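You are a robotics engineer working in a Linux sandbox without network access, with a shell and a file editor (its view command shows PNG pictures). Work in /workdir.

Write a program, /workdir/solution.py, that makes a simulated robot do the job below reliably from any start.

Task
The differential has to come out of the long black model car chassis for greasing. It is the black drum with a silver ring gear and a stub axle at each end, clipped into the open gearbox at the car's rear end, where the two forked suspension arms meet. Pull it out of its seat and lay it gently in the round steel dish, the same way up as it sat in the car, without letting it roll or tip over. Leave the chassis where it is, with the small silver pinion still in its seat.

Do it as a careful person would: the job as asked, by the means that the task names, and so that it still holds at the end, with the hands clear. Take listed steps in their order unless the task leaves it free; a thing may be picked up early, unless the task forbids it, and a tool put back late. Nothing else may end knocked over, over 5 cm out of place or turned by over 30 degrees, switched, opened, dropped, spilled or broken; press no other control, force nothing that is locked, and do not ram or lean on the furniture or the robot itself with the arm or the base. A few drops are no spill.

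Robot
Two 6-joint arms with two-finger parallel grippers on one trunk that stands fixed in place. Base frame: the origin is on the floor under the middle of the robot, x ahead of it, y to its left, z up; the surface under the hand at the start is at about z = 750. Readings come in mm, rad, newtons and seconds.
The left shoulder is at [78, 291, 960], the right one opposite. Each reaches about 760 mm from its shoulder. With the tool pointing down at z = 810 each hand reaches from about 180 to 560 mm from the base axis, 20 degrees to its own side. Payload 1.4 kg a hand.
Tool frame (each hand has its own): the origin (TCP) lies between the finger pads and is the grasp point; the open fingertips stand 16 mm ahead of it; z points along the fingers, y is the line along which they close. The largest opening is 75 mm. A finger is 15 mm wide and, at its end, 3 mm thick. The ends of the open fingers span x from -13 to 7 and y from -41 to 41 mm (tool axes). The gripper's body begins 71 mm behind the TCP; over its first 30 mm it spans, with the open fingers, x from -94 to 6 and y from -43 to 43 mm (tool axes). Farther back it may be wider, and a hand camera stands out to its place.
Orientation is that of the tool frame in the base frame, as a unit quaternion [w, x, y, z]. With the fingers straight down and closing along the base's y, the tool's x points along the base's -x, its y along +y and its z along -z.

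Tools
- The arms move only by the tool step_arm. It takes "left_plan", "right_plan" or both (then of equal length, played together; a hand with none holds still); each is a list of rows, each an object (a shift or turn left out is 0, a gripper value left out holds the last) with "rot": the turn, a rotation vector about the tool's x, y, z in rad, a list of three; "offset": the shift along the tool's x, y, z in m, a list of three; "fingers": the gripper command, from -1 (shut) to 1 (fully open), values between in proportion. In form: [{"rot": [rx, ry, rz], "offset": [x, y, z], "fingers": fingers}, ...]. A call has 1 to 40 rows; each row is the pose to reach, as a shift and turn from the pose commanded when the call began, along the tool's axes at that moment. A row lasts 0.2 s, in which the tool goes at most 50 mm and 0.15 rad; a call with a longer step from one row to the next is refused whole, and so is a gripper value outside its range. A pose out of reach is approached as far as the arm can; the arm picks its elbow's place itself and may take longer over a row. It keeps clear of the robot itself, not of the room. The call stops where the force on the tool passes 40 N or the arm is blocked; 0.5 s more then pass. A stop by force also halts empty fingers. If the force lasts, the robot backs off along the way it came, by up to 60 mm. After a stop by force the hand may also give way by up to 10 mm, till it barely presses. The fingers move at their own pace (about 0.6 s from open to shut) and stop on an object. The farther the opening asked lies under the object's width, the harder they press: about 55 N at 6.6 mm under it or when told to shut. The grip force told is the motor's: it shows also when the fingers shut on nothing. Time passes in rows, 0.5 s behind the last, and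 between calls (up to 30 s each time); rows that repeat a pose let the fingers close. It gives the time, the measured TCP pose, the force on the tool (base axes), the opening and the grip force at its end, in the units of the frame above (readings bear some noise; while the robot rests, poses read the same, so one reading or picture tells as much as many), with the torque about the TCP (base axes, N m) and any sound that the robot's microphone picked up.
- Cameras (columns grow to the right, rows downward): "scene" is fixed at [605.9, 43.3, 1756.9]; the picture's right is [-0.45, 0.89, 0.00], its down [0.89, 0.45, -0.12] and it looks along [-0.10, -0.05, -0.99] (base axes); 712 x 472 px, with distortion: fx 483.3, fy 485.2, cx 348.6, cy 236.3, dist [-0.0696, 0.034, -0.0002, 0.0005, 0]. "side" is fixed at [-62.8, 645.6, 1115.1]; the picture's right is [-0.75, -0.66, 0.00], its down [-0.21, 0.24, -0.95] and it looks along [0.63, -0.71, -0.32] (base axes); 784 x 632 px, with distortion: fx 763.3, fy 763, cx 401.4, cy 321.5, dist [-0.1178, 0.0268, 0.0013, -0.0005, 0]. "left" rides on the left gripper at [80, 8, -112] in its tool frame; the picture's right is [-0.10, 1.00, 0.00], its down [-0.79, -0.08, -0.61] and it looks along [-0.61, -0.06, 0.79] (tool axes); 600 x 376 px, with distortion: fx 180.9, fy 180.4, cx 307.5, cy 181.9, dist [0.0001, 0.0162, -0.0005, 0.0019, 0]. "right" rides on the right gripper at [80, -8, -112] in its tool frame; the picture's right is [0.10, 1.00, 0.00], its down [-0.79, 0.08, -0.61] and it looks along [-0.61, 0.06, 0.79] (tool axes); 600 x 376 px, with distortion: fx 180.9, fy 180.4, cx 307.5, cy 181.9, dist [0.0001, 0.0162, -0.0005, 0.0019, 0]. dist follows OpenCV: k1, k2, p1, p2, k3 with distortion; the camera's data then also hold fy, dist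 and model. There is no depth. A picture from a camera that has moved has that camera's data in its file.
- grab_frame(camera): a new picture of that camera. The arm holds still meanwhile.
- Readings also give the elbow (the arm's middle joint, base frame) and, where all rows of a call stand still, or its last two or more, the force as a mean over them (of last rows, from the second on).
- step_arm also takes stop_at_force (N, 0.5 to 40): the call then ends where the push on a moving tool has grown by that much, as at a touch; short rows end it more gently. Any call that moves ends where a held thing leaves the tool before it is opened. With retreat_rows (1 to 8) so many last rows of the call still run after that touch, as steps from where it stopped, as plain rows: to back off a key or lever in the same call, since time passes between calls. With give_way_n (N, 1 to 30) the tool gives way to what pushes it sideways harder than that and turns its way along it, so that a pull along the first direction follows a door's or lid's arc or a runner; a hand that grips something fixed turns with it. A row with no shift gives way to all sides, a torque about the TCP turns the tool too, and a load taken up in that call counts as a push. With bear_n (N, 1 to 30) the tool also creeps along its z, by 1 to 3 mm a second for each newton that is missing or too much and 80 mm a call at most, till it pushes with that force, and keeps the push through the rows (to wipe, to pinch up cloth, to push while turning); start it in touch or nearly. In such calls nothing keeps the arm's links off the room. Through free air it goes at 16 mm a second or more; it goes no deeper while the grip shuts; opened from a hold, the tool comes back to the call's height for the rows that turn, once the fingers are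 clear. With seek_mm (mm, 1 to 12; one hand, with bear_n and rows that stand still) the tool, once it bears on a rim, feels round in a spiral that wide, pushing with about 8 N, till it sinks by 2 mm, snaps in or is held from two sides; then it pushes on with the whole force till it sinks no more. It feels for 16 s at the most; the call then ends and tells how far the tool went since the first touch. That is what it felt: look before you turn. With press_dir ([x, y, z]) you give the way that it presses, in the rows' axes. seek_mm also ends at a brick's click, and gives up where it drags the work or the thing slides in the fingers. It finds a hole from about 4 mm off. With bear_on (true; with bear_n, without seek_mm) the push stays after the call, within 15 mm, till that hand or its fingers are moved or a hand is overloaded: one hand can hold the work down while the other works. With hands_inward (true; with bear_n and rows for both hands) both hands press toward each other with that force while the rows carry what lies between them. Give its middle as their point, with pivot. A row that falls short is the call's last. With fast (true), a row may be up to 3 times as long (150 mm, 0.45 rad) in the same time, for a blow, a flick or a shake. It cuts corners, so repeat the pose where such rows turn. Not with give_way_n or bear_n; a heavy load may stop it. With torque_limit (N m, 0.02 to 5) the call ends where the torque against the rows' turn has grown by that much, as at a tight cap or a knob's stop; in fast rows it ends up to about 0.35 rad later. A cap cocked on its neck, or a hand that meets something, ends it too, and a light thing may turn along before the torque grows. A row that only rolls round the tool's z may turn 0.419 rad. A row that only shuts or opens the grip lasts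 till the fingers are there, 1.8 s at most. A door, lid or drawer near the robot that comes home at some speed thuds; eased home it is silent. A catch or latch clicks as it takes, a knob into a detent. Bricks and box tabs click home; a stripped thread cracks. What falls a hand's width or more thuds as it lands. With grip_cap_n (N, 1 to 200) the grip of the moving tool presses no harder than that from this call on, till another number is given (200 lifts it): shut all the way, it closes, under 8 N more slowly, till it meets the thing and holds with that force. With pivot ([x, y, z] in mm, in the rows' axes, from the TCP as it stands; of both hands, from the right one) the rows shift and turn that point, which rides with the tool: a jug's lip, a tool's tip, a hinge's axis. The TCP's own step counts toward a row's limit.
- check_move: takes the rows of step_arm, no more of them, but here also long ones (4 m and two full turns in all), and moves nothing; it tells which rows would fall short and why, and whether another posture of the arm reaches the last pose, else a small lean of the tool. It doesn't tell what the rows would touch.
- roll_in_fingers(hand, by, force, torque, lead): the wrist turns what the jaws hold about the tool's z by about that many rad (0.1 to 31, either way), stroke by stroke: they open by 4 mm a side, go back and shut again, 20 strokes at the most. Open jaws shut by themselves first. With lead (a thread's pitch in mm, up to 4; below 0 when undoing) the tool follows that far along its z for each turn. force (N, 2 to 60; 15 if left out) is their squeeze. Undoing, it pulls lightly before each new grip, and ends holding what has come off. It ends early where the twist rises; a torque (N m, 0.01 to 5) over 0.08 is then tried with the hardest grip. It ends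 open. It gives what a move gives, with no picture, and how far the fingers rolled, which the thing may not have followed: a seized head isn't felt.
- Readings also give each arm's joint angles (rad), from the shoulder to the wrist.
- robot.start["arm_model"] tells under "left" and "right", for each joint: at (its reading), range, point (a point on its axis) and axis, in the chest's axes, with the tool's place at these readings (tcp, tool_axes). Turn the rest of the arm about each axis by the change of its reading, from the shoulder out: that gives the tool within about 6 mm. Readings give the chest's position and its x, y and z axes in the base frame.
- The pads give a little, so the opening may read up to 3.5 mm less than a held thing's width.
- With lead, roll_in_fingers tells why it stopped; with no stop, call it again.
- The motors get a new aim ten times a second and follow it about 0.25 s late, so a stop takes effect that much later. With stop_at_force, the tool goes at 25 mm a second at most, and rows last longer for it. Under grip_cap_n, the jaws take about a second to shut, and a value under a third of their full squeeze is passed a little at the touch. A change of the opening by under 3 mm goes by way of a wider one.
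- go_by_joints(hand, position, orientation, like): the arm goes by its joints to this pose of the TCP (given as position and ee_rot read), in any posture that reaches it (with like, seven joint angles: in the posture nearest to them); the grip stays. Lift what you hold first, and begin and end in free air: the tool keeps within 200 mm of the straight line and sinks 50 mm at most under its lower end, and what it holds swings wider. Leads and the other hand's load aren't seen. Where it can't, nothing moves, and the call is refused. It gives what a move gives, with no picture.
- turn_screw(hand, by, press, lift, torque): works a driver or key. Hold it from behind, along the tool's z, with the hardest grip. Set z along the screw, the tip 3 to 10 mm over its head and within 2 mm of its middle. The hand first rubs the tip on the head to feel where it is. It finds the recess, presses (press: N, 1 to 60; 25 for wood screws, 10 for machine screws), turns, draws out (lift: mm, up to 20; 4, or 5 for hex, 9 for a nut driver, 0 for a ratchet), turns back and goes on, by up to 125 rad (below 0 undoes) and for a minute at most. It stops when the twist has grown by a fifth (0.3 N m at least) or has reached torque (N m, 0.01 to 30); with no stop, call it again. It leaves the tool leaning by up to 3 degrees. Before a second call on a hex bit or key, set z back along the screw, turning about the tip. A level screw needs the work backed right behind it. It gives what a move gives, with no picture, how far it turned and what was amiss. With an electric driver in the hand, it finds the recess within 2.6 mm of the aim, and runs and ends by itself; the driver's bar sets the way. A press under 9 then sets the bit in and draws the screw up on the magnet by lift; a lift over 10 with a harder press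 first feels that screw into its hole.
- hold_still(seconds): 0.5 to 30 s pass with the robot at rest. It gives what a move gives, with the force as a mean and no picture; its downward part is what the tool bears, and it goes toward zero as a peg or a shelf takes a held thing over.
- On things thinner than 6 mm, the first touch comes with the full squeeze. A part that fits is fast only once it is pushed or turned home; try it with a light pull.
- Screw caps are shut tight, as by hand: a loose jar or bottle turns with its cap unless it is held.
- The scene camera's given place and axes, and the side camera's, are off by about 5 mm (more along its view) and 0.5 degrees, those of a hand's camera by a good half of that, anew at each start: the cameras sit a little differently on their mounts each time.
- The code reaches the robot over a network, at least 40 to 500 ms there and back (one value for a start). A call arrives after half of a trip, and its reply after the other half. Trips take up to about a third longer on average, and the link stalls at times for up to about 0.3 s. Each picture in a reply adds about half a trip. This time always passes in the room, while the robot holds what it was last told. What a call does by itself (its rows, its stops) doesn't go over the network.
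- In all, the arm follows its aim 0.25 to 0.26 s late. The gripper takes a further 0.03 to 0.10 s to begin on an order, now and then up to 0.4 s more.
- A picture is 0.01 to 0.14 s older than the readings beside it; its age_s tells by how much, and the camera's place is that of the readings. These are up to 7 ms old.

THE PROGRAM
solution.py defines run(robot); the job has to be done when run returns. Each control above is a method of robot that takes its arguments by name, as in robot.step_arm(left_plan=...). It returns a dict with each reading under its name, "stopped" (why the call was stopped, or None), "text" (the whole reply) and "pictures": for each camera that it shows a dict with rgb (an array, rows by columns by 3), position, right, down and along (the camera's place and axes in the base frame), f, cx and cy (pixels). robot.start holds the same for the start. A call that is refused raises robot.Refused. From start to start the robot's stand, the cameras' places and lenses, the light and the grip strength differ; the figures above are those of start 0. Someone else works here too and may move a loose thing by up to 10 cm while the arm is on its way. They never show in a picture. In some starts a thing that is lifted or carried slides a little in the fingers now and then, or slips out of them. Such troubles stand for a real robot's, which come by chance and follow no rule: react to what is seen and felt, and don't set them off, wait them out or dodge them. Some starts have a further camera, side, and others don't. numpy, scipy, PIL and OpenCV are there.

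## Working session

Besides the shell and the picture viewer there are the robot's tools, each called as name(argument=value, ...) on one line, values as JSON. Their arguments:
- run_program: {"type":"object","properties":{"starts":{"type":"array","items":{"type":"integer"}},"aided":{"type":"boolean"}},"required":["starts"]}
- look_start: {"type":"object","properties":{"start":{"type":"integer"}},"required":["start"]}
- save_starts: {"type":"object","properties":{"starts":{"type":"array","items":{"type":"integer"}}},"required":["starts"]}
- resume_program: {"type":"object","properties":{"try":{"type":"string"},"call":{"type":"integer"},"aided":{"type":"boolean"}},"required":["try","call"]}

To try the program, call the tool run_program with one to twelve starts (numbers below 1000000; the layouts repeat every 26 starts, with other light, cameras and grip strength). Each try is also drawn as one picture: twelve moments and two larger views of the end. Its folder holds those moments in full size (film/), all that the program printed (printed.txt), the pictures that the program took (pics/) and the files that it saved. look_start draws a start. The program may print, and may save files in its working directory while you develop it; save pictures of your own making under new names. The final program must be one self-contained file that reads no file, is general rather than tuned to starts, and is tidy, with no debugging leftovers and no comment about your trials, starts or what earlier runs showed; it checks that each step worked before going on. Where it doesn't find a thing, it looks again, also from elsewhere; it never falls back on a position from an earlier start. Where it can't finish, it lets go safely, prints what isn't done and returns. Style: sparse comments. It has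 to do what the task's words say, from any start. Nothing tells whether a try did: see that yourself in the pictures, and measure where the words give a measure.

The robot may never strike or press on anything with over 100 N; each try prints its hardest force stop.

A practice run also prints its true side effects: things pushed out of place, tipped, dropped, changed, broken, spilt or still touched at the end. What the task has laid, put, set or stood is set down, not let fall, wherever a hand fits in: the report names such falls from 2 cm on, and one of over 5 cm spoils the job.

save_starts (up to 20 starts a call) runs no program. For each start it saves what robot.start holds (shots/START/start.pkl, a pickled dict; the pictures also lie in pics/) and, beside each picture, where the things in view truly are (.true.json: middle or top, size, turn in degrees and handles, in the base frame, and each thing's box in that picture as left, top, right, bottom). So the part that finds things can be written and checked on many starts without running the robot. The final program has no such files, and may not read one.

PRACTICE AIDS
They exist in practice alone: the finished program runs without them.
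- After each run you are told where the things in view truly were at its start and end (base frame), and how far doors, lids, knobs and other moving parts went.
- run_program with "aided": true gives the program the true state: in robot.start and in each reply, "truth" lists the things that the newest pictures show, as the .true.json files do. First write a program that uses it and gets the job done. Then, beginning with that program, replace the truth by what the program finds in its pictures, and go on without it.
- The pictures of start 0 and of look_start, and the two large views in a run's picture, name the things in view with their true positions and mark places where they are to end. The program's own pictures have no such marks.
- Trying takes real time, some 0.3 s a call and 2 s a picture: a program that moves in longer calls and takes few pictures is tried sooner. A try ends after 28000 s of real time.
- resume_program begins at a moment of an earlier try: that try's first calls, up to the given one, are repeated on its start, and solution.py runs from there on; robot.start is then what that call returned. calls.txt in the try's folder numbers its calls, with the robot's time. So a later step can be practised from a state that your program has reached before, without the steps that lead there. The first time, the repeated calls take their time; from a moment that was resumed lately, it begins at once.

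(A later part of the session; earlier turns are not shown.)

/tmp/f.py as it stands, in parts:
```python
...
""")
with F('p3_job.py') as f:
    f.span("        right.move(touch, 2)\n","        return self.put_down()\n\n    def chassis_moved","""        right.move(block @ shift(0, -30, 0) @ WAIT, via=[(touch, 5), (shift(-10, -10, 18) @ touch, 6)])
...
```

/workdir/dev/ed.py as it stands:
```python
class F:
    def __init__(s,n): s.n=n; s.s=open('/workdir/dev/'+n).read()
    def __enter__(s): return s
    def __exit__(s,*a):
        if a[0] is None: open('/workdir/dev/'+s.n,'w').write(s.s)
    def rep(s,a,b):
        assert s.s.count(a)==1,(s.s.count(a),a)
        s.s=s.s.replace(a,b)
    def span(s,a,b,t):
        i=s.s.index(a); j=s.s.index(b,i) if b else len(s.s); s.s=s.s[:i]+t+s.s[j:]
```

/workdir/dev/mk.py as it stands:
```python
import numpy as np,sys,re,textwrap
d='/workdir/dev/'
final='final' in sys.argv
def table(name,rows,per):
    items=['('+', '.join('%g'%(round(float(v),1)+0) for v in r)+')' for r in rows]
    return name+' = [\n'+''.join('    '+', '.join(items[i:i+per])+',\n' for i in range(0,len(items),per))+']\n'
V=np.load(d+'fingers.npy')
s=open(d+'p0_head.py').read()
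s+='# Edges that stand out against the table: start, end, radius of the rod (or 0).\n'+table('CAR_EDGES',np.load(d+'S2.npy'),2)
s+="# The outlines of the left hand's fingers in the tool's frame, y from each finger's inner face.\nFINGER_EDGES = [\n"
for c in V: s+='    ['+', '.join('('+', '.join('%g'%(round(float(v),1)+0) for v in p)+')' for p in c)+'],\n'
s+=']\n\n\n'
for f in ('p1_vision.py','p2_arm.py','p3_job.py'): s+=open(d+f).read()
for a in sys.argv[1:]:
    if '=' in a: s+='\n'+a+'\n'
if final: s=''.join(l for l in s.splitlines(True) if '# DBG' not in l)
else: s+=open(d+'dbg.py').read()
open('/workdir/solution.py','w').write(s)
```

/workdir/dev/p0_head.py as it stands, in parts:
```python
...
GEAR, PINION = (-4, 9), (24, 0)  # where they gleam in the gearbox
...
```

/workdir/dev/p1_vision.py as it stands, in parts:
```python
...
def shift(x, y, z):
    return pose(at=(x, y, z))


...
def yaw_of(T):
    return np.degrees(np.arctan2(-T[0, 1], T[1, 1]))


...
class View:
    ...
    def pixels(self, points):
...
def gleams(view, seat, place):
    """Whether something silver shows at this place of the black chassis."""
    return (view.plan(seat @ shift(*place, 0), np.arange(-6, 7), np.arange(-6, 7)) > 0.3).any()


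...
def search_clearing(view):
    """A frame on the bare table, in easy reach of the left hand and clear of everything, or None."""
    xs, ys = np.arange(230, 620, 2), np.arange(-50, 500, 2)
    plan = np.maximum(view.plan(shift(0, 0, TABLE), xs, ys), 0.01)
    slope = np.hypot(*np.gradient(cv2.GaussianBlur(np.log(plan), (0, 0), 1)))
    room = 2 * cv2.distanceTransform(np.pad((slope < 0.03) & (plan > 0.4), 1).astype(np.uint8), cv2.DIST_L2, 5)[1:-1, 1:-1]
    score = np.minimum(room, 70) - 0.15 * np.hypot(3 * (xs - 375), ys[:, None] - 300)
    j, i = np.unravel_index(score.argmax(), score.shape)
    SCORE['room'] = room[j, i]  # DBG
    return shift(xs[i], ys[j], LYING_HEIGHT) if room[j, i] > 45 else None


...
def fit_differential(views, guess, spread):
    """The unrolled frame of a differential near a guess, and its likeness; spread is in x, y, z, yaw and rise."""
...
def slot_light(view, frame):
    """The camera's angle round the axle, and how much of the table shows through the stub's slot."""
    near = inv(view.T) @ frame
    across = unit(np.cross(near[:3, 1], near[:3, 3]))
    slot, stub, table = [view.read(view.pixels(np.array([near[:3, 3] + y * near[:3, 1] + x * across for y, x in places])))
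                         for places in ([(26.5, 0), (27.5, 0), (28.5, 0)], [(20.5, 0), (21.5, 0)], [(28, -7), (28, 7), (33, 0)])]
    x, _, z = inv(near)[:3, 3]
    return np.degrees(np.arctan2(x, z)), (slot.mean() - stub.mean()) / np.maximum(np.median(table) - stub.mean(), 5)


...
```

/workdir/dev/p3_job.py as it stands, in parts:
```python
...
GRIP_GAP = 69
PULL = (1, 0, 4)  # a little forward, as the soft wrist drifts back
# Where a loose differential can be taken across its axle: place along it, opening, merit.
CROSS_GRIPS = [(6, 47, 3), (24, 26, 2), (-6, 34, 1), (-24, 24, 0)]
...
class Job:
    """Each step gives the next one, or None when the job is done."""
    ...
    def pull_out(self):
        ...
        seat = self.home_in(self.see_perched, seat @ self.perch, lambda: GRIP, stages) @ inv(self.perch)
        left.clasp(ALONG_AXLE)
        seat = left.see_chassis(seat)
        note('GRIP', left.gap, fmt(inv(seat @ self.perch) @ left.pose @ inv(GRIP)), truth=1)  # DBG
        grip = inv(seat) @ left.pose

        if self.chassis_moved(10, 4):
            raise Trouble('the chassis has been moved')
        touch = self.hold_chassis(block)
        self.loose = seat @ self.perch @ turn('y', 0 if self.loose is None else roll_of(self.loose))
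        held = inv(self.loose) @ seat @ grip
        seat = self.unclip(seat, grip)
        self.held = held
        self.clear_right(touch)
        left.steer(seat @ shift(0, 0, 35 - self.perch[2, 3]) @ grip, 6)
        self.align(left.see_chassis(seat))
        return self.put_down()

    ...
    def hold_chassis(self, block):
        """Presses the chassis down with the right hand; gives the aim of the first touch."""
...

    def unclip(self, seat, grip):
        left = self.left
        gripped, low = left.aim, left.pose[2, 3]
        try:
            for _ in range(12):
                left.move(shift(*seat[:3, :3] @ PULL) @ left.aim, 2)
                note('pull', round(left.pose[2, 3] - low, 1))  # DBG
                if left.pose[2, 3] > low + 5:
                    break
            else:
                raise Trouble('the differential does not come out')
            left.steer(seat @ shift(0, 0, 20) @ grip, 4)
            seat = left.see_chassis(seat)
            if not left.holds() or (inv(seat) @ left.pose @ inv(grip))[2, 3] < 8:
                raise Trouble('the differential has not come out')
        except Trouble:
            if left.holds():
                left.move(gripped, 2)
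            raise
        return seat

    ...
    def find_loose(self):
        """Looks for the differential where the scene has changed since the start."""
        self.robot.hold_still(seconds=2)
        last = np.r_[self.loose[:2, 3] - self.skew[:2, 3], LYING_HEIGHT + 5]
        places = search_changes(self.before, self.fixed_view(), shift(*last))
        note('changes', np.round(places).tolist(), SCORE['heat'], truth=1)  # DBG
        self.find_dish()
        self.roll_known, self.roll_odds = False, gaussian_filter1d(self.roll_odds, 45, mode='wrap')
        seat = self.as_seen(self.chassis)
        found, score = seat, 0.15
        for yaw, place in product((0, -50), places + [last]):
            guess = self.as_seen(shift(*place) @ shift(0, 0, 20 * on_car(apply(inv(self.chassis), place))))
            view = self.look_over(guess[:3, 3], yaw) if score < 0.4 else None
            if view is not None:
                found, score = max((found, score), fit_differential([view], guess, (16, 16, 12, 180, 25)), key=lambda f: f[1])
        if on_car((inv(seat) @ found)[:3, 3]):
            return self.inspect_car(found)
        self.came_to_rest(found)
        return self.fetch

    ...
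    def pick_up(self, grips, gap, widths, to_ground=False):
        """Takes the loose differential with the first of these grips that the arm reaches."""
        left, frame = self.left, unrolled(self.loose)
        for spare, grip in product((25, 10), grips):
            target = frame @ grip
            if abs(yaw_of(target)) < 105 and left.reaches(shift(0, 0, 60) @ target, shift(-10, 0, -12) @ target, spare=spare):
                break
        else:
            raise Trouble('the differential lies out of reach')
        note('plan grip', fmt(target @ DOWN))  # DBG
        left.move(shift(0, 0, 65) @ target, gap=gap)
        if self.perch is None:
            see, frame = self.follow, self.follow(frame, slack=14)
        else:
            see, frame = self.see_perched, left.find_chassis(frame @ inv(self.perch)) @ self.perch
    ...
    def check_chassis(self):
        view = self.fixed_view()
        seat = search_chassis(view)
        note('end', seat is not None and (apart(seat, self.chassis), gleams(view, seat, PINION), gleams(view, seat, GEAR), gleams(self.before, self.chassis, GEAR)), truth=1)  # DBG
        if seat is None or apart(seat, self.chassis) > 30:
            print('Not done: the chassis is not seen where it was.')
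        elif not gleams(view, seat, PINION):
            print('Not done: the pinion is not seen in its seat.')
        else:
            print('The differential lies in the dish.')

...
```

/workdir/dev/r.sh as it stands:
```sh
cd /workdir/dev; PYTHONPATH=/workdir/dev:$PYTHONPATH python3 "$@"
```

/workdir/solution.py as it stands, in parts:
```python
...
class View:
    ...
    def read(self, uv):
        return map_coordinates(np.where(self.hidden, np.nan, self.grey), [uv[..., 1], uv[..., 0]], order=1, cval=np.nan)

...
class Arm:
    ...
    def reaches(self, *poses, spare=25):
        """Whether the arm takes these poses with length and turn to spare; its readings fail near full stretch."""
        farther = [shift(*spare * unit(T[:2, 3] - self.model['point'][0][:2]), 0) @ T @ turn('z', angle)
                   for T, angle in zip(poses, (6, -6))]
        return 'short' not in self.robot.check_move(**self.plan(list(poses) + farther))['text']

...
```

resume_program(try="035_start103", call=123, aided=true)

```text
start 103: the program ran to its end; ended at 261 s after 46 calls; force stops 0; side effects: chassis is still touched; crown gear is still touched; picture: runs/043_start103/film.png
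truly, at the start (base frame, mm): model car chassis middle [642.0, 20.0, 766.0], turned -90.0 degrees; steel parts dish middle [330.0, 200.0, 760.0], turned -90.0 degrees; steel washer middle [348.0, 222.0, 755.0], turned -90.0 degrees; steel washer middle [327.0, 226.0, 755.0], turned -50.0 degrees; left suspension arm middle [453.0, 67.0, 777.0], turned to -0.0 degrees (shut 0.0, open 22.0); crown gear middle [456.0, 25.0, 782.0], turned to -0.0 degrees (shut 0.0, open 360.0); differential middle [456.0, 22.0, 782.0], turned -90.0 degrees; pinion shaft middle [481.0, 21.0, 782.0], turned to -0.0 degrees (shut 0.0, open 360.0); pinion in its bearings middle [482.0, 21.0, 782.0], turned -90.0 degrees; right suspension arm middle [452.0, -29.0, 779.0], turned to -0.0 degrees (shut 0.0, open 22.0); 2 mm black hex key middle [600.0, 125.0, 751.0], turned -102.0 degrees; small screwdriver middle [536.0, 364.0, 758.0], turned 7.0 degrees; 3 mm silver hex key middle [512.0, 409.0, 751.0], turned -10.0 degrees; white cap middle [610.0, 311.0, 758.0], turned 39.0 degrees; thread lock tube middle [629.0, 288.0, 756.0], turned 39.0 degrees; cocktail stick middle [673.0, 292.0, 751.0], turned -18.0 degrees
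truly, at the end (base frame, mm): model car chassis middle [642.0, 18.0, 766.0], turned -90.0 degrees; steel parts dish middle [330.0, 200.0, 760.0], turned -90.0 degrees; differential middle [462.0, 13.0, 794.0], turned -91.0 degrees; crown gear middle [462.0, 16.0, 793.0], turned to -4.1 degrees (shut 0.0, open 360.0); pinion shaft middle [481.0, 19.0, 782.0], turned to -0.3 degrees (shut 0.0, open 360.0); pinion in its bearings middle [482.0, 19.0, 782.0], turned -90.0 degrees; right suspension arm middle [452.0, -31.0, 779.0], turned to -0.0 degrees (shut 0.0, open 22.0); left suspension arm middle [453.0, 65.0, 777.0], turned to -0.0 degrees (shut 0.0, open 22.0); 2 mm black hex key middle [600.0, 125.0, 751.0], turned -102.0 degrees; steel washer middle [327.0, 226.0, 755.0], turned -50.0 degrees; drive cup middle [704.0, 182.0, 756.0], turned 47.0 degrees; thread lock tube middle [629.0, 288.0, 756.0], turned 39.0 degrees; white cap middle [610.0, 311.0, 758.0], turned 39.0 degrees; small screwdriver middle [536.0, 364.0, 758.0], turned 7.0 degrees; cocktail stick middle [673.0, 292.0, 751.0], turned -18.0 degrees; drive shaft middle [528.0, -340.0, 753.0], turned -94.0 degrees
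truly, parts that move: left suspension arm turns from 0 (shut) to 22 (open) degrees: -0 at the start, -0 to -0 on the way, -0 at the end; crown gear turns from 0 (shut) to 360 (open) degrees: -0 at the start, -8.6 to 29.3 on the way, -4.1 at the end; pinion shaft turns from 0 (shut) to 360 (open) degrees: -0 at the start, -0.3 to -0 on the way, -0.3 at the end; right suspension arm turns from 0 (shut) to 22 (open) degrees: -0 at the start, -0 to -0 on the way, -0 at the end
(2.3, 0, 4) [457.  15. 781.] (0,0|0) (-1,3|-11) (0,5|-11) (1,10|-11)
(3, 0, 4) [456.  16. 782.] (0,2|11) (4,8|30) (8,14|30)
(2, 0, 4) [461.  13. 793.] (0,0|0) (0,0|0) (0,0|0) (0,0|0) (0,1|0) (-2,0|0) (-1,3|0) (0,5|0) (2,7|0)
(1, 0, 4) [457.  15. 783.] (0,1|0) (0,2|0) (0,5|0) (1,7|0) (2,11|0)
(2.3, 0, 4) [458.  15. 784.] (0,1|0) (0,3|0) (2,7|0) (6,12|0)
```

resume_program(try="035_start104", call=125, aided=true)

```text
start 104: the program ran to its end; ended at 243 s after 45 calls; force stops 0; side effects: chassis is still touched; crown gear is still touched; picture: runs/044_start104/film.png
truly, at the start (base frame, mm): model car chassis middle [642.0, 70.0, 766.0], turned -90.0 degrees; steel parts dish middle [330.0, 250.0, 760.0], turned -90.0 degrees; steel washer middle [348.0, 272.0, 755.0], turned -90.0 degrees; steel washer middle [327.0, 276.0, 755.0], turned -50.0 degrees; left suspension arm middle [453.0, 117.0, 777.0], turned to -0.0 degrees (shut 0.0, open 22.0); right suspension arm middle [452.0, 21.0, 779.0], turned to -0.0 degrees (shut 0.0, open 22.0); crown gear middle [456.0, 75.0, 782.0], turned to -0.0 degrees (shut 0.0, open 360.0); differential middle [456.0, 72.0, 782.0], turned -90.0 degrees; pinion shaft middle [481.0, 71.0, 782.0], turned to -0.0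 degrees (shut 0.0, open 360.0); pinion in its bearings middle [482.0, 71.0, 782.0], turned -90.0 degrees; small screwdriver middle [536.0, 414.0, 758.0], turned 7.0 degrees; 2 mm black hex key middle [600.0, 175.0, 751.0], turned -102.0 degrees; drive shaft middle [528.0, -290.0, 753.0], turned -94.0 degrees; hub carrier middle [468.0, -364.0, 766.0], turned -70.0 degrees; drive shaft middle [550.0, -290.0, 753.0], turned -84.0 degrees; 3 mm silver hex key middle [512.0, 459.0, 751.0], turned -10.0 degrees
truly, at the end (base frame, mm): model car chassis middle [642.0, 69.0, 766.0], turned -90.0 degrees; steel parts dish middle [330.0, 250.0, 760.0], turned -90.0 degrees; differential middle [459.0, 63.0, 793.0], turned -90.0 degrees; crown gear middle [459.0, 66.0, 793.0], turned to -8.2 degrees (shut 0.0, open 360.0); pinion shaft middle [481.0, 69.0, 782.0], turned to 5.8 degrees (shut 0.0, open 360.0); pinion in its bearings middle [482.0, 69.0, 782.0], turned -90.0 degrees; right suspension arm middle [452.0, 19.0, 779.0], turned to -0.0 degrees (shut 0.0, open 22.0); left suspension arm middle [452.0, 115.0, 777.0], turned to -0.0 degrees (shut 0.0, open 22.0); 2 mm black hex key middle [600.0, 175.0, 751.0], turned -102.0 degrees; steel washer middle [348.0, 272.0, 755.0], turned -90.0 degrees; steel washer middle [327.0, 276.0, 755.0], turned -50.0 degrees; drive cup middle [704.0, 232.0, 756.0], turned 47.0 degrees; thread lock tube middle [629.0, 338.0, 756.0], turned 39.0 degrees; white cap middle [610.0, 361.0, 758.0], turned 39.0 degrees; small screwdriver middle [536.0, 414.0, 758.0], turned 7.0 degrees; cocktail stick middle [673.0, 342.0, 751.0], turned -18.0 degrees
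truly, parts that move: left suspension arm turns from 0 (shut) to 22 (open) degrees: -0 at the start, -0 to -0 on the way, -0 at the end; right suspension arm turns from 0 (shut) to 22 (open) degrees: -0 at the start, -0 to -0 on the way, -0 at the end; crown gear turns from 0 (shut) to 360 (open) degrees: -0 at the start, -9.7 to 1.9 on the way, -8.2 at the end; pinion shaft turns from 0 (shut) to 360 (open) degrees: -0 at the start, -0 to 5.8 on the way, 5.8 at the end
(2.3, 0, 4) [456.  65. 782.] (-1,0|0) (-1,1|-11) (0,4|-11) (1,8|-11)
(3, 0, 4) [456.  64. 783.] (0,1|0) (1,5|0) (5,10|0)
(2, 0, 4) [455.  64. 783.] (0,1|0) (0,3|0) (1,7|0) (2,10|0)
(1, 0, 4) [458.  61. 793.] (1,0|0) (1,0|0) (1,0|0) (1,0|0) (-2,-1|0) (-3,0|0) (-3,2|0) (-3,4|0) (-2,7|0)
(2.3, 0, 4) [456.  64. 784.] (0,2|0) (1,5|0) (2,8|0) (7,14|0)
```

resume_program(try="035_start100", call=133, aided=true)

```text
start 100: the program ran to its end; ended at 325 s after 50 calls; force stops 0; side effects: chassis is still touched; crown gear is still touched; picture: runs/045_start100/film.png
truly, at the start (base frame, mm): model car chassis middle [642.0, 20.0, 766.0], turned -90.0 degrees; steel parts dish middle [330.0, 200.0, 760.0], turned -90.0 degrees; right suspension arm middle [452.0, -29.0, 779.0], turned to -0.0 degrees (shut 0.0, open 22.0); steel washer middle [327.0, 226.0, 755.0], turned -50.0 degrees; steel washer middle [348.0, 222.0, 755.0], turned -90.0 degrees; differential middle [456.0, 22.0, 782.0], turned -90.0 degrees; crown gear middle [456.0, 25.0, 782.0], turned to -0.0 degrees (shut 0.0, open 360.0); pinion shaft middle [481.0, 21.0, 782.0], turned to -0.0 degrees (shut 0.0, open 360.0); pinion in its bearings middle [482.0, 21.0, 782.0], turned -90.0 degrees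; left suspension arm middle [453.0, 67.0, 777.0], turned to -0.0 degrees (shut 0.0, open 22.0); drive shaft middle [528.0, -340.0, 753.0], turned -94.0 degrees; wheel nut middle [465.0, -415.0, 780.0], turned -70.0 degrees; drive shaft middle [550.0, -340.0, 753.0], turned -84.0 degrees; hub carrier middle [468.0, -414.0, 766.0], turned -70.0 degrees; wheel nut middle [465.0, -460.0, 780.0], turned -120.0 degrees; hub carrier middle [467.0, -462.0, 766.0], turned -120.0 degrees
truly, at the end (base frame, mm): model car chassis middle [642.0, 19.0, 766.0], turned -90.0 degrees; steel parts dish middle [330.0, 200.0, 760.0], turned -90.0 degrees; differential middle [456.0, 17.0, 782.0], turned -92.0 degrees; crown gear middle [457.0, 20.0, 782.0], turned to -85.5 degrees (shut 0.0, open 360.0); pinion shaft middle [482.0, 20.0, 782.0], turned to -0.2 degrees (shut 0.0, open 360.0); pinion in its bearings middle [482.0, 20.0, 782.0], turned -90.0 degrees; right suspension arm middle [452.0, -29.0, 779.0], turned to -0.0 degrees (shut 0.0, open 22.0); left suspension arm middle [453.0, 66.0, 777.0], turned to -0.0 degrees (shut 0.0, open 22.0); 2 mm black hex key middle [600.0, 125.0, 751.0], turned -102.0 degrees; steel washer middle [348.0, 222.0, 755.0], turned -90.0 degrees; steel washer middle [327.0, 226.0, 755.0], turned -50.0 degrees; drive cup middle [704.0, 182.0, 756.0], turned 47.0 degrees; thread lock tube middle [629.0, 288.0, 756.0], turned 39.0 degrees; white cap middle [610.0, 311.0, 758.0], turned 39.0 degrees; small screwdriver middle [536.0, 364.0, 758.0], turned 7.0 degrees; cocktail stick middle [673.0, 292.0, 751.0], turned -18.0 degrees
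truly, parts that move: right suspension arm turns from 0 (shut) to 22 (open) degrees: -0 at the start, -0 to -0 on the way, -0 at the end; crown gear turns from 0 (shut) to 360 (open) degrees: -0 at the start, -90.7 to -0 on the way, -85.5 at the end; pinion shaft turns from 0 (shut) to 360 (open) degrees: -0 at the start, -0.2 to -0 on the way, -0.2 at the end; left suspension arm turns from 0 (shut) to 22 (open) degrees: -0 at the start, -0 to -0 on the way, -0 at the end
(2.3, 0, 4) [457.  16. 781.] (0,0|0) (0,3|0) (1,6|0) (3,10|0)
(3, 0, 4) [457.  17. 783.] (1,2|11) (1,6|11) (5,12|11)
(2, 0, 4) [462.  15. 793.] (0,1|0) (0,1|0) (0,1|0) (0,1|0) (0,1|0) (0,1|0) (0,2|0) (1,2|0) (4,7|0)
(1, 0, 4) [456.  17. 783.] (0,0|0) (1,2|0) (2,5|0) (2,7|0) (4,12|0)
(2.3, 0, 4) [460.  14. 793.] (0,0|0) (0,0|0) (0,0|0) (0,0|0) (0,0|0) (3,3|0) (5,6|0) (8,10|0)
```

```bash
cd /workdir; cat > /tmp/e.py <<'E'
from ed import F
with F('p3_job.py') as f:
    f.rep("PULL = (1, 0, 4)  # a little forward, as the soft wrist drifts back\n",
          "# The pull leans forward, as the soft wrist drifts back; more so when no clip guides the bearings.\nCLIPPED_PULL, LOOSE_PULL = (1, 0, 4), (2.4, 0, 4)\n")
    f.rep("""        touch = self.hold_chassis(block)
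""","""        touch = self.hold_chassis(block)
        pull = CLIPPED_PULL if self.loose is None else LOOSE_PULL
""")
    f.rep("seat = self.unclip(seat, grip)","seat = self.unclip(seat, grip, pull)")
    f.rep("def unclip(self, seat, grip):","def unclip(self, seat, grip, pull):")
    f.rep("seat[:3, :3] @ PULL)","seat[:3, :3] @ pull)")
E
bash dev/r.sh /tmp/e.py; cd dev; for f in p0_head p1_vision p2_arm p3_job; do cp $f.py ${f%%_*}_f.py; done; python3 mk.py final; cat > /tmp/chk.py <<'E'
import ast,re,builtins,collections
s=open('/workdir/solution.py').read(); t=ast.parse(s)
names=collections.Counter(re.findall(r'[A-Za-z_]\w*',s))
defs=set()
for n in ast.walk(t):
    if isinstance(n,(ast.FunctionDef,ast.ClassDef)): defs.add(n.name)
    if isinstance(n,ast.Name) and isinstance(n.ctx,ast.Store): defs.add(n.id)
    if isinstance(n,ast.arg): defs.add(n.arg)
    if isinstance(n,ast.alias): defs.add((n.asname or n.name))
    if isinstance(n,ast.ExceptHandler) and n.name: defs.add(n.name)
print('once',[d for d in defs if names[d]==1])
print('undefined',{n.id for n in ast.walk(t) if isinstance(n,ast.Name) and n.id not in defs and not hasattr(builtins,n.id)})
for f in ast.walk(t):
    if isinstance(f,ast.FunctionDef):
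        st={n.id for n in ast.walk(f) if isinstance(n,ast.Name) and isinstance(n.ctx,ast.Store)}|{a.arg for a in f.args.args}
        ld={n.id for n in ast.walk(f) if isinstance(n,ast.Name) and isinstance(n.ctx,ast.Load)}
        if st-ld-{'_','self'}: print('unused in',f.name,st-ld-{'_','self'})
print(len(s.splitlines()),'lines; long:',[(i+1,len(l)) for i,l in enumerate(s.splitlines()) if len(l)>120])
print([w for w in ('SCORE','note','fmt','DBG','truth','open(') if w in s])
E
python3 /tmp/chk.py; sed -n 1,100p ../solution.py | cut -c1-150
```

```text
once ['run', 'GEAR']
undefined set()
1098 lines; long: [(54, 122), (55, 121), (353, 123), (434, 122), (435, 129), (948, 126), (982, 126)]
[]
"""Takes the differential out of the model car and lays it in the steel dish (lengths in mm)."""
from contextlib import suppress
from itertools import product

import cv2
import numpy as np
from numpy.linalg import inv, norm
from scipy.ndimage import gaussian_filter1d, map_coordinates
from scipy.spatial.transform import Rotation

TABLE = 750
SEAT_HEIGHT = TABLE + 32
RIM_HEIGHT = TABLE + 20
RIM_RADIUS, FLOOR_RADIUS, DISH_DEPTH = 51, 41.5, 17
FOOT_RADIUS, FOOT_DEPTH = 45, 18.5
LYING_HEIGHT = TABLE + 14
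ALONG_AXLE, ACROSS_AXLE = (58.7, 63.7), (4, 36)  # the openings of a good grip
SLOT_ANGLE = -55  # of the slot in the stub beside the gear, round the axle from straight up
GEAR, PINION = (-4, 9), (24, 0)  # where they gleam in the gearbox
OPEN, FINGERTIP = 75, 16
JOINT_STIFFNESS = 1000 * np.array([80, 80, 80, 80, 10, 10, 10])  # N mm / rad

# The differential's parts as they look: from and to along the axle (the gear at +y), radius, shade.
DARK, GROUND, SILVER = 0, 1, 2
PARTS = [(-29.7, -18.4, 3.9, DARK), (-18.4, -13.1, 5, SILVER), (-13.1, -8, 4.4, DARK), (-8, 6, 10.4, DARK),
         (6, 8.5, 16.5, SILVER), (8.5, 11.4, 15.7, SILVER), (11.4, 18, 5, SILVER), (18, 29.7, 3.9, DARK)]

# The car's shape, from the middle of the seated differential: x to the nose, y left, z up.
SILHOUETTE = [(-61, 57), (36, 57), (36, 90), (266, 90), (294, 66), (303, 28), (438, 17), (438, -18),
              (303, -33), (294, -68), (266, -93), (36, -93), (36, -60), (-61, -60)]
WINDOW = [(152, 17), (212, 17), (212, -23), (152, -23)]
# The tops of the suspension arms, the block and the gearbox: start, end, 0.
RIDGES = [(60, 10, -2, -35, 60, -1, 0), (60, -12, -2, -41, -69, 1, 0), (-62, -9, 0, 30, -17, 4, 0),
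          (-62, 9, 0, 30, 17, 4, 0), (-45, 0, 5, 30, 0, 5, 0)]
# Edges that stand out against the table: start, end, radius of the rod (or 0).
CAR_EDGES = [
    (-59.5, -55, -15.5, -59.7, -13, -15.2, 0), (-59.8, 11, -15.4, -60, 51, -15.2, 0),
    (-66.5, -5.7, -6.4, -66.7, 6.8, -5.6, 0), (-58.7, 61.7, -12.9, -47.8, 53.9, -13.5, 0),
    (-48.1, -59.4, -13.2, -58.1, -67.9, -13, 0), (-46.3, 55.5, -14.7, -33, 55.7, -17.7, 0),
    (-33, -61.6, -17.3, -46.2, -61.3, -14.6, 0), (1.8, 55.6, -23.6, 29.5, 55.4, -28.3, 0),
    (29.4, 56, -27.7, 37.4, 63.2, -28.5, 0), (37.1, 62.6, -28.5, 37.2, 89.5, -28.9, 0),
    (37.1, 89.5, -27, 129, 89.8, -27, 0), (129, 89.8, -26.7, 266.7, 90.3, -28.6, 0),
    (30.3, -61.2, -27.2, 6.1, -61.4, -26.2, 0), (38.8, -70.1, -29.4, 30.1, -61.7, -27.4, 0),
    (37.6, -94.5, -28.6, 37.9, -69, -29.3, 0), (130.9, -94.8, -27.4, 37.4, -95.1, -27.7, 0),
    (271.1, -94.5, -29.5, 130.9, -94.7, -27.2, 0), (-48.4, 78.7, 0.4, -41, 60.2, 0.3, 2.5),
    (-42, 60, -0.9, -49.2, 78.5, -0.7, 2.3), (-33.8, 78, 0.3, -27.8, 59.4, 0.5, 2.5),
    (-28.8, 59.1, -0.8, -34.8, 77.8, -0.9, 2.3), (-53.4, -87.4, 2.8, -46.7, -68.4, 3, 2.3),
    (-45.9, -68.8, 4.5, -52.8, -87.7, 4.5, 2.5), (-40.4, -86.6, 2.7, -35.3, -69.3, 3, 2.2),
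    (-34.5, -69.6, 4.5, -39.7, -86.9, 4.4, 2.5), (152.6, 16, -29.1, 152.8, -24, -29.3, 0),
    (153, -24.8, -31.3, 203.9, -23.8, -32.2, 0), (199, 15.6, -28.9, 153, 15.6, -29, 0),
]
# The outlines of the left hand's fingers in the tool's frame, y from each finger's inner face.
FINGER_EDGES = [
    [(7.8, -26.1, -61.3), (8, -7.7, -17.6), (5.5, -3.3, 13.6), (5.3, -1.6, 15.8), (-6.1, -0.6, 13), (-38.9, -1.8, -27.6)],
    [(-41.4, 0.2, -29.3), (-9.5, -0.5, 15.6), (4.5, -0.5, 14.6), (6.3, 1.4, 12.7), (3.1, 7.4, -9.4), (7.4, 20.6, -51.6)],
]


def pose(rot=None, at=(0, 0, 0)):
    T = np.eye(4)
    T[:3, 3] = at
    if rot is not None:
        T[:3, :3] = rot
    return T


def shift(x, y, z):
    return pose(at=(x, y, z))


def turn(axis, degrees):
    return pose(Rotation.from_euler(axis, degrees, degrees=True).as_matrix())


def apply(T, points):
    return np.asarray(points, float) @ T[:3, :3].T + T[:3, 3]


def twist(x):
    return pose(Rotation.from_rotvec(x[:3]).as_matrix(), x[3:6])


def untwist(T):
    return np.r_[Rotation.from_matrix(T[:3, :3]).as_rotvec(), T[:3, 3]]


def apart(A, B):
    return norm(A[:3, 3] - B[:3, 3])


def unit(v):
    return v / (norm(v, axis=-1, keepdims=True) + 1e-9)


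def wrap(degrees, period=360):
    return (degrees + period / 2) % period - period / 2


def level(axle, at):
    """The frame with its y along an axle and its x level."""
```

```bash
cd /workdir; cat > /tmp/e.py <<'E'
from ed import F
with F('p0_head.py') as f:
    f.rep("GEAR, PINION = (-4, 9), (24, 0)  # where they gleam in the gearbox","PINION = (24, 0)  # where it gleams in the gearbox")
    f.rep("(-45, 0, 5, 30, 0, 5, 0)]\n","(-45, 0, 5, 30, 0, 5, 0)]\n")
with F('p1_vision.py') as f:
    f.rep("""    room = 2 * cv2.distanceTransform(np.pad((slope < 0.03) & (plan > 0.4), 1).astype(np.uint8), cv2.DIST_L2, 5)[1:-1, 1:-1]
""","""    bare = np.pad((slope < 0.03) & (plan > 0.4), 1).astype(np.uint8)
    room = 2 * cv2.distanceTransform(bare, cv2.DIST_L2, 5)[1:-1, 1:-1]
""")
    f.span("    slot, stub, table = [view.read","    x, _, z = inv(near)","""    spots = [(26.5, 0), (27.5, 0), (28.5, 0)], [(20.5, 0), (21.5, 0)], [(28, -7), (28, 7), (33, 0)]
    slot, stub, table = [view.read(view.pixels(near[:3, 3] + np.dot(s, [near[:3, 1], across]))) for s in spots]
""")
with F('p3_job.py') as f:
    f.rep(", gleams(view, seat, GEAR), gleams(self.before, self.chassis, GEAR))",")")
    f.rep("""                found, score = max((found, score), fit_differential([view], guess, (16, 16, 12, 180, 25)), key=lambda f: f[1])
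""","""                match = fit_differential([view], guess, (16, 16, 12, 180, 25))
                found, score = max((found, score), match, key=lambda f: f[1])
""")
    f.rep("""            if abs(yaw_of(target)) < 105 and left.reaches(shift(0, 0, 60) @ target, shift(-10, 0, -12) @ target, spare=spare):
""","""            above, below = shift(0, 0, 60) @ target, shift(-10, 0, -12) @ target
            if abs(yaw_of(target)) < 105 and left.reaches(above, below, spare=spare):
""")
with F('mk.py') as f:
    f.rep("""for c in V: s+='    ['+', '.join('('+', '.join('%g'%(round(float(v),1)+0) for v in p)+')' for p in c)+'],\\n'""",
"""for c in V:
    q=['('+', '.join('%g'%(round(float(v),1)+0) for v in p)+')' for p in c]
    s+='    ['+', '.join(q[:3])+',\\n     '+', '.join(q[3:])+'],\\n'""")
    f.rep("s+='# Edges that","s+='# Edges that")
open('dbg.py','a').write('''
MOVED = globals().get('MOVED', 0)
_survey = Job.survey
def survey(self, search, name):
    global MOVED
    found = _survey(self, search, name)
    k = int(self.robot.start['left_position'][0] * 10)
    if MOVED and name == ('dish', 'chassis')[k % 2]:
        MOVED = 0; a = k // 2 * 2.4
        print('fake', name, round(100 * np.cos(a)), round(100 * np.sin(a)))
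        return shift(100 * np.cos(a), 100 * np.sin(a), 0) @ found
    return found
Job.survey = survey
''')
E
cat dev/ed.py; bash dev/r.sh /tmp/e.py; cd dev; grep -n -A8 "^def slot_light" p1_vision.py; python3 mk.py final; python3 /tmp/chk.py; python3 mk.py MOVED=1; python3 -c "import ast;ast.parse(open('/workdir/solution.py').read())"
```

```text
class F:
    def __init__(s,n): s.n=n; s.s=open('/workdir/dev/'+n).read()
    def __enter__(s): return s
    def __exit__(s,*a):
        if a[0] is None: open('/workdir/dev/'+s.n,'w').write(s.s)
    def rep(s,a,b):
        assert s.s.count(a)==1,(s.s.count(a),a)
        s.s=s.s.replace(a,b)
    def span(s,a,b,t):
        i=s.s.index(a); j=s.s.index(b,i) if b else len(s.s); s.s=s.s[:i]+t+s.s[j:]
378:def slot_light(view, frame):
379-    """The camera's angle round the axle, and how much of the table shows through the stub's slot."""
380-    near = inv(view.T) @ frame
381-    across = unit(np.cross(near[:3, 1], near[:3, 3]))
382-    spots = [(26.5, 0), (27.5, 0), (28.5, 0)], [(20.5, 0), (21.5, 0)], [(28, -7), (28, 7), (33, 0)]
383-    slot, stub, table = [view.read(view.pixels(near[:3, 3] + np.dot(s, [near[:3, 1], across]))) for s in spots]
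384-    x, _, z = inv(near)[:3, 3]
385-    return np.degrees(np.arctan2(x, z)), (slot.mean() - stub.mean()) / np.maximum(np.median(table) - stub.mean(), 5)
386-
once ['run']
undefined set()
1103 lines; long: []
[]
```

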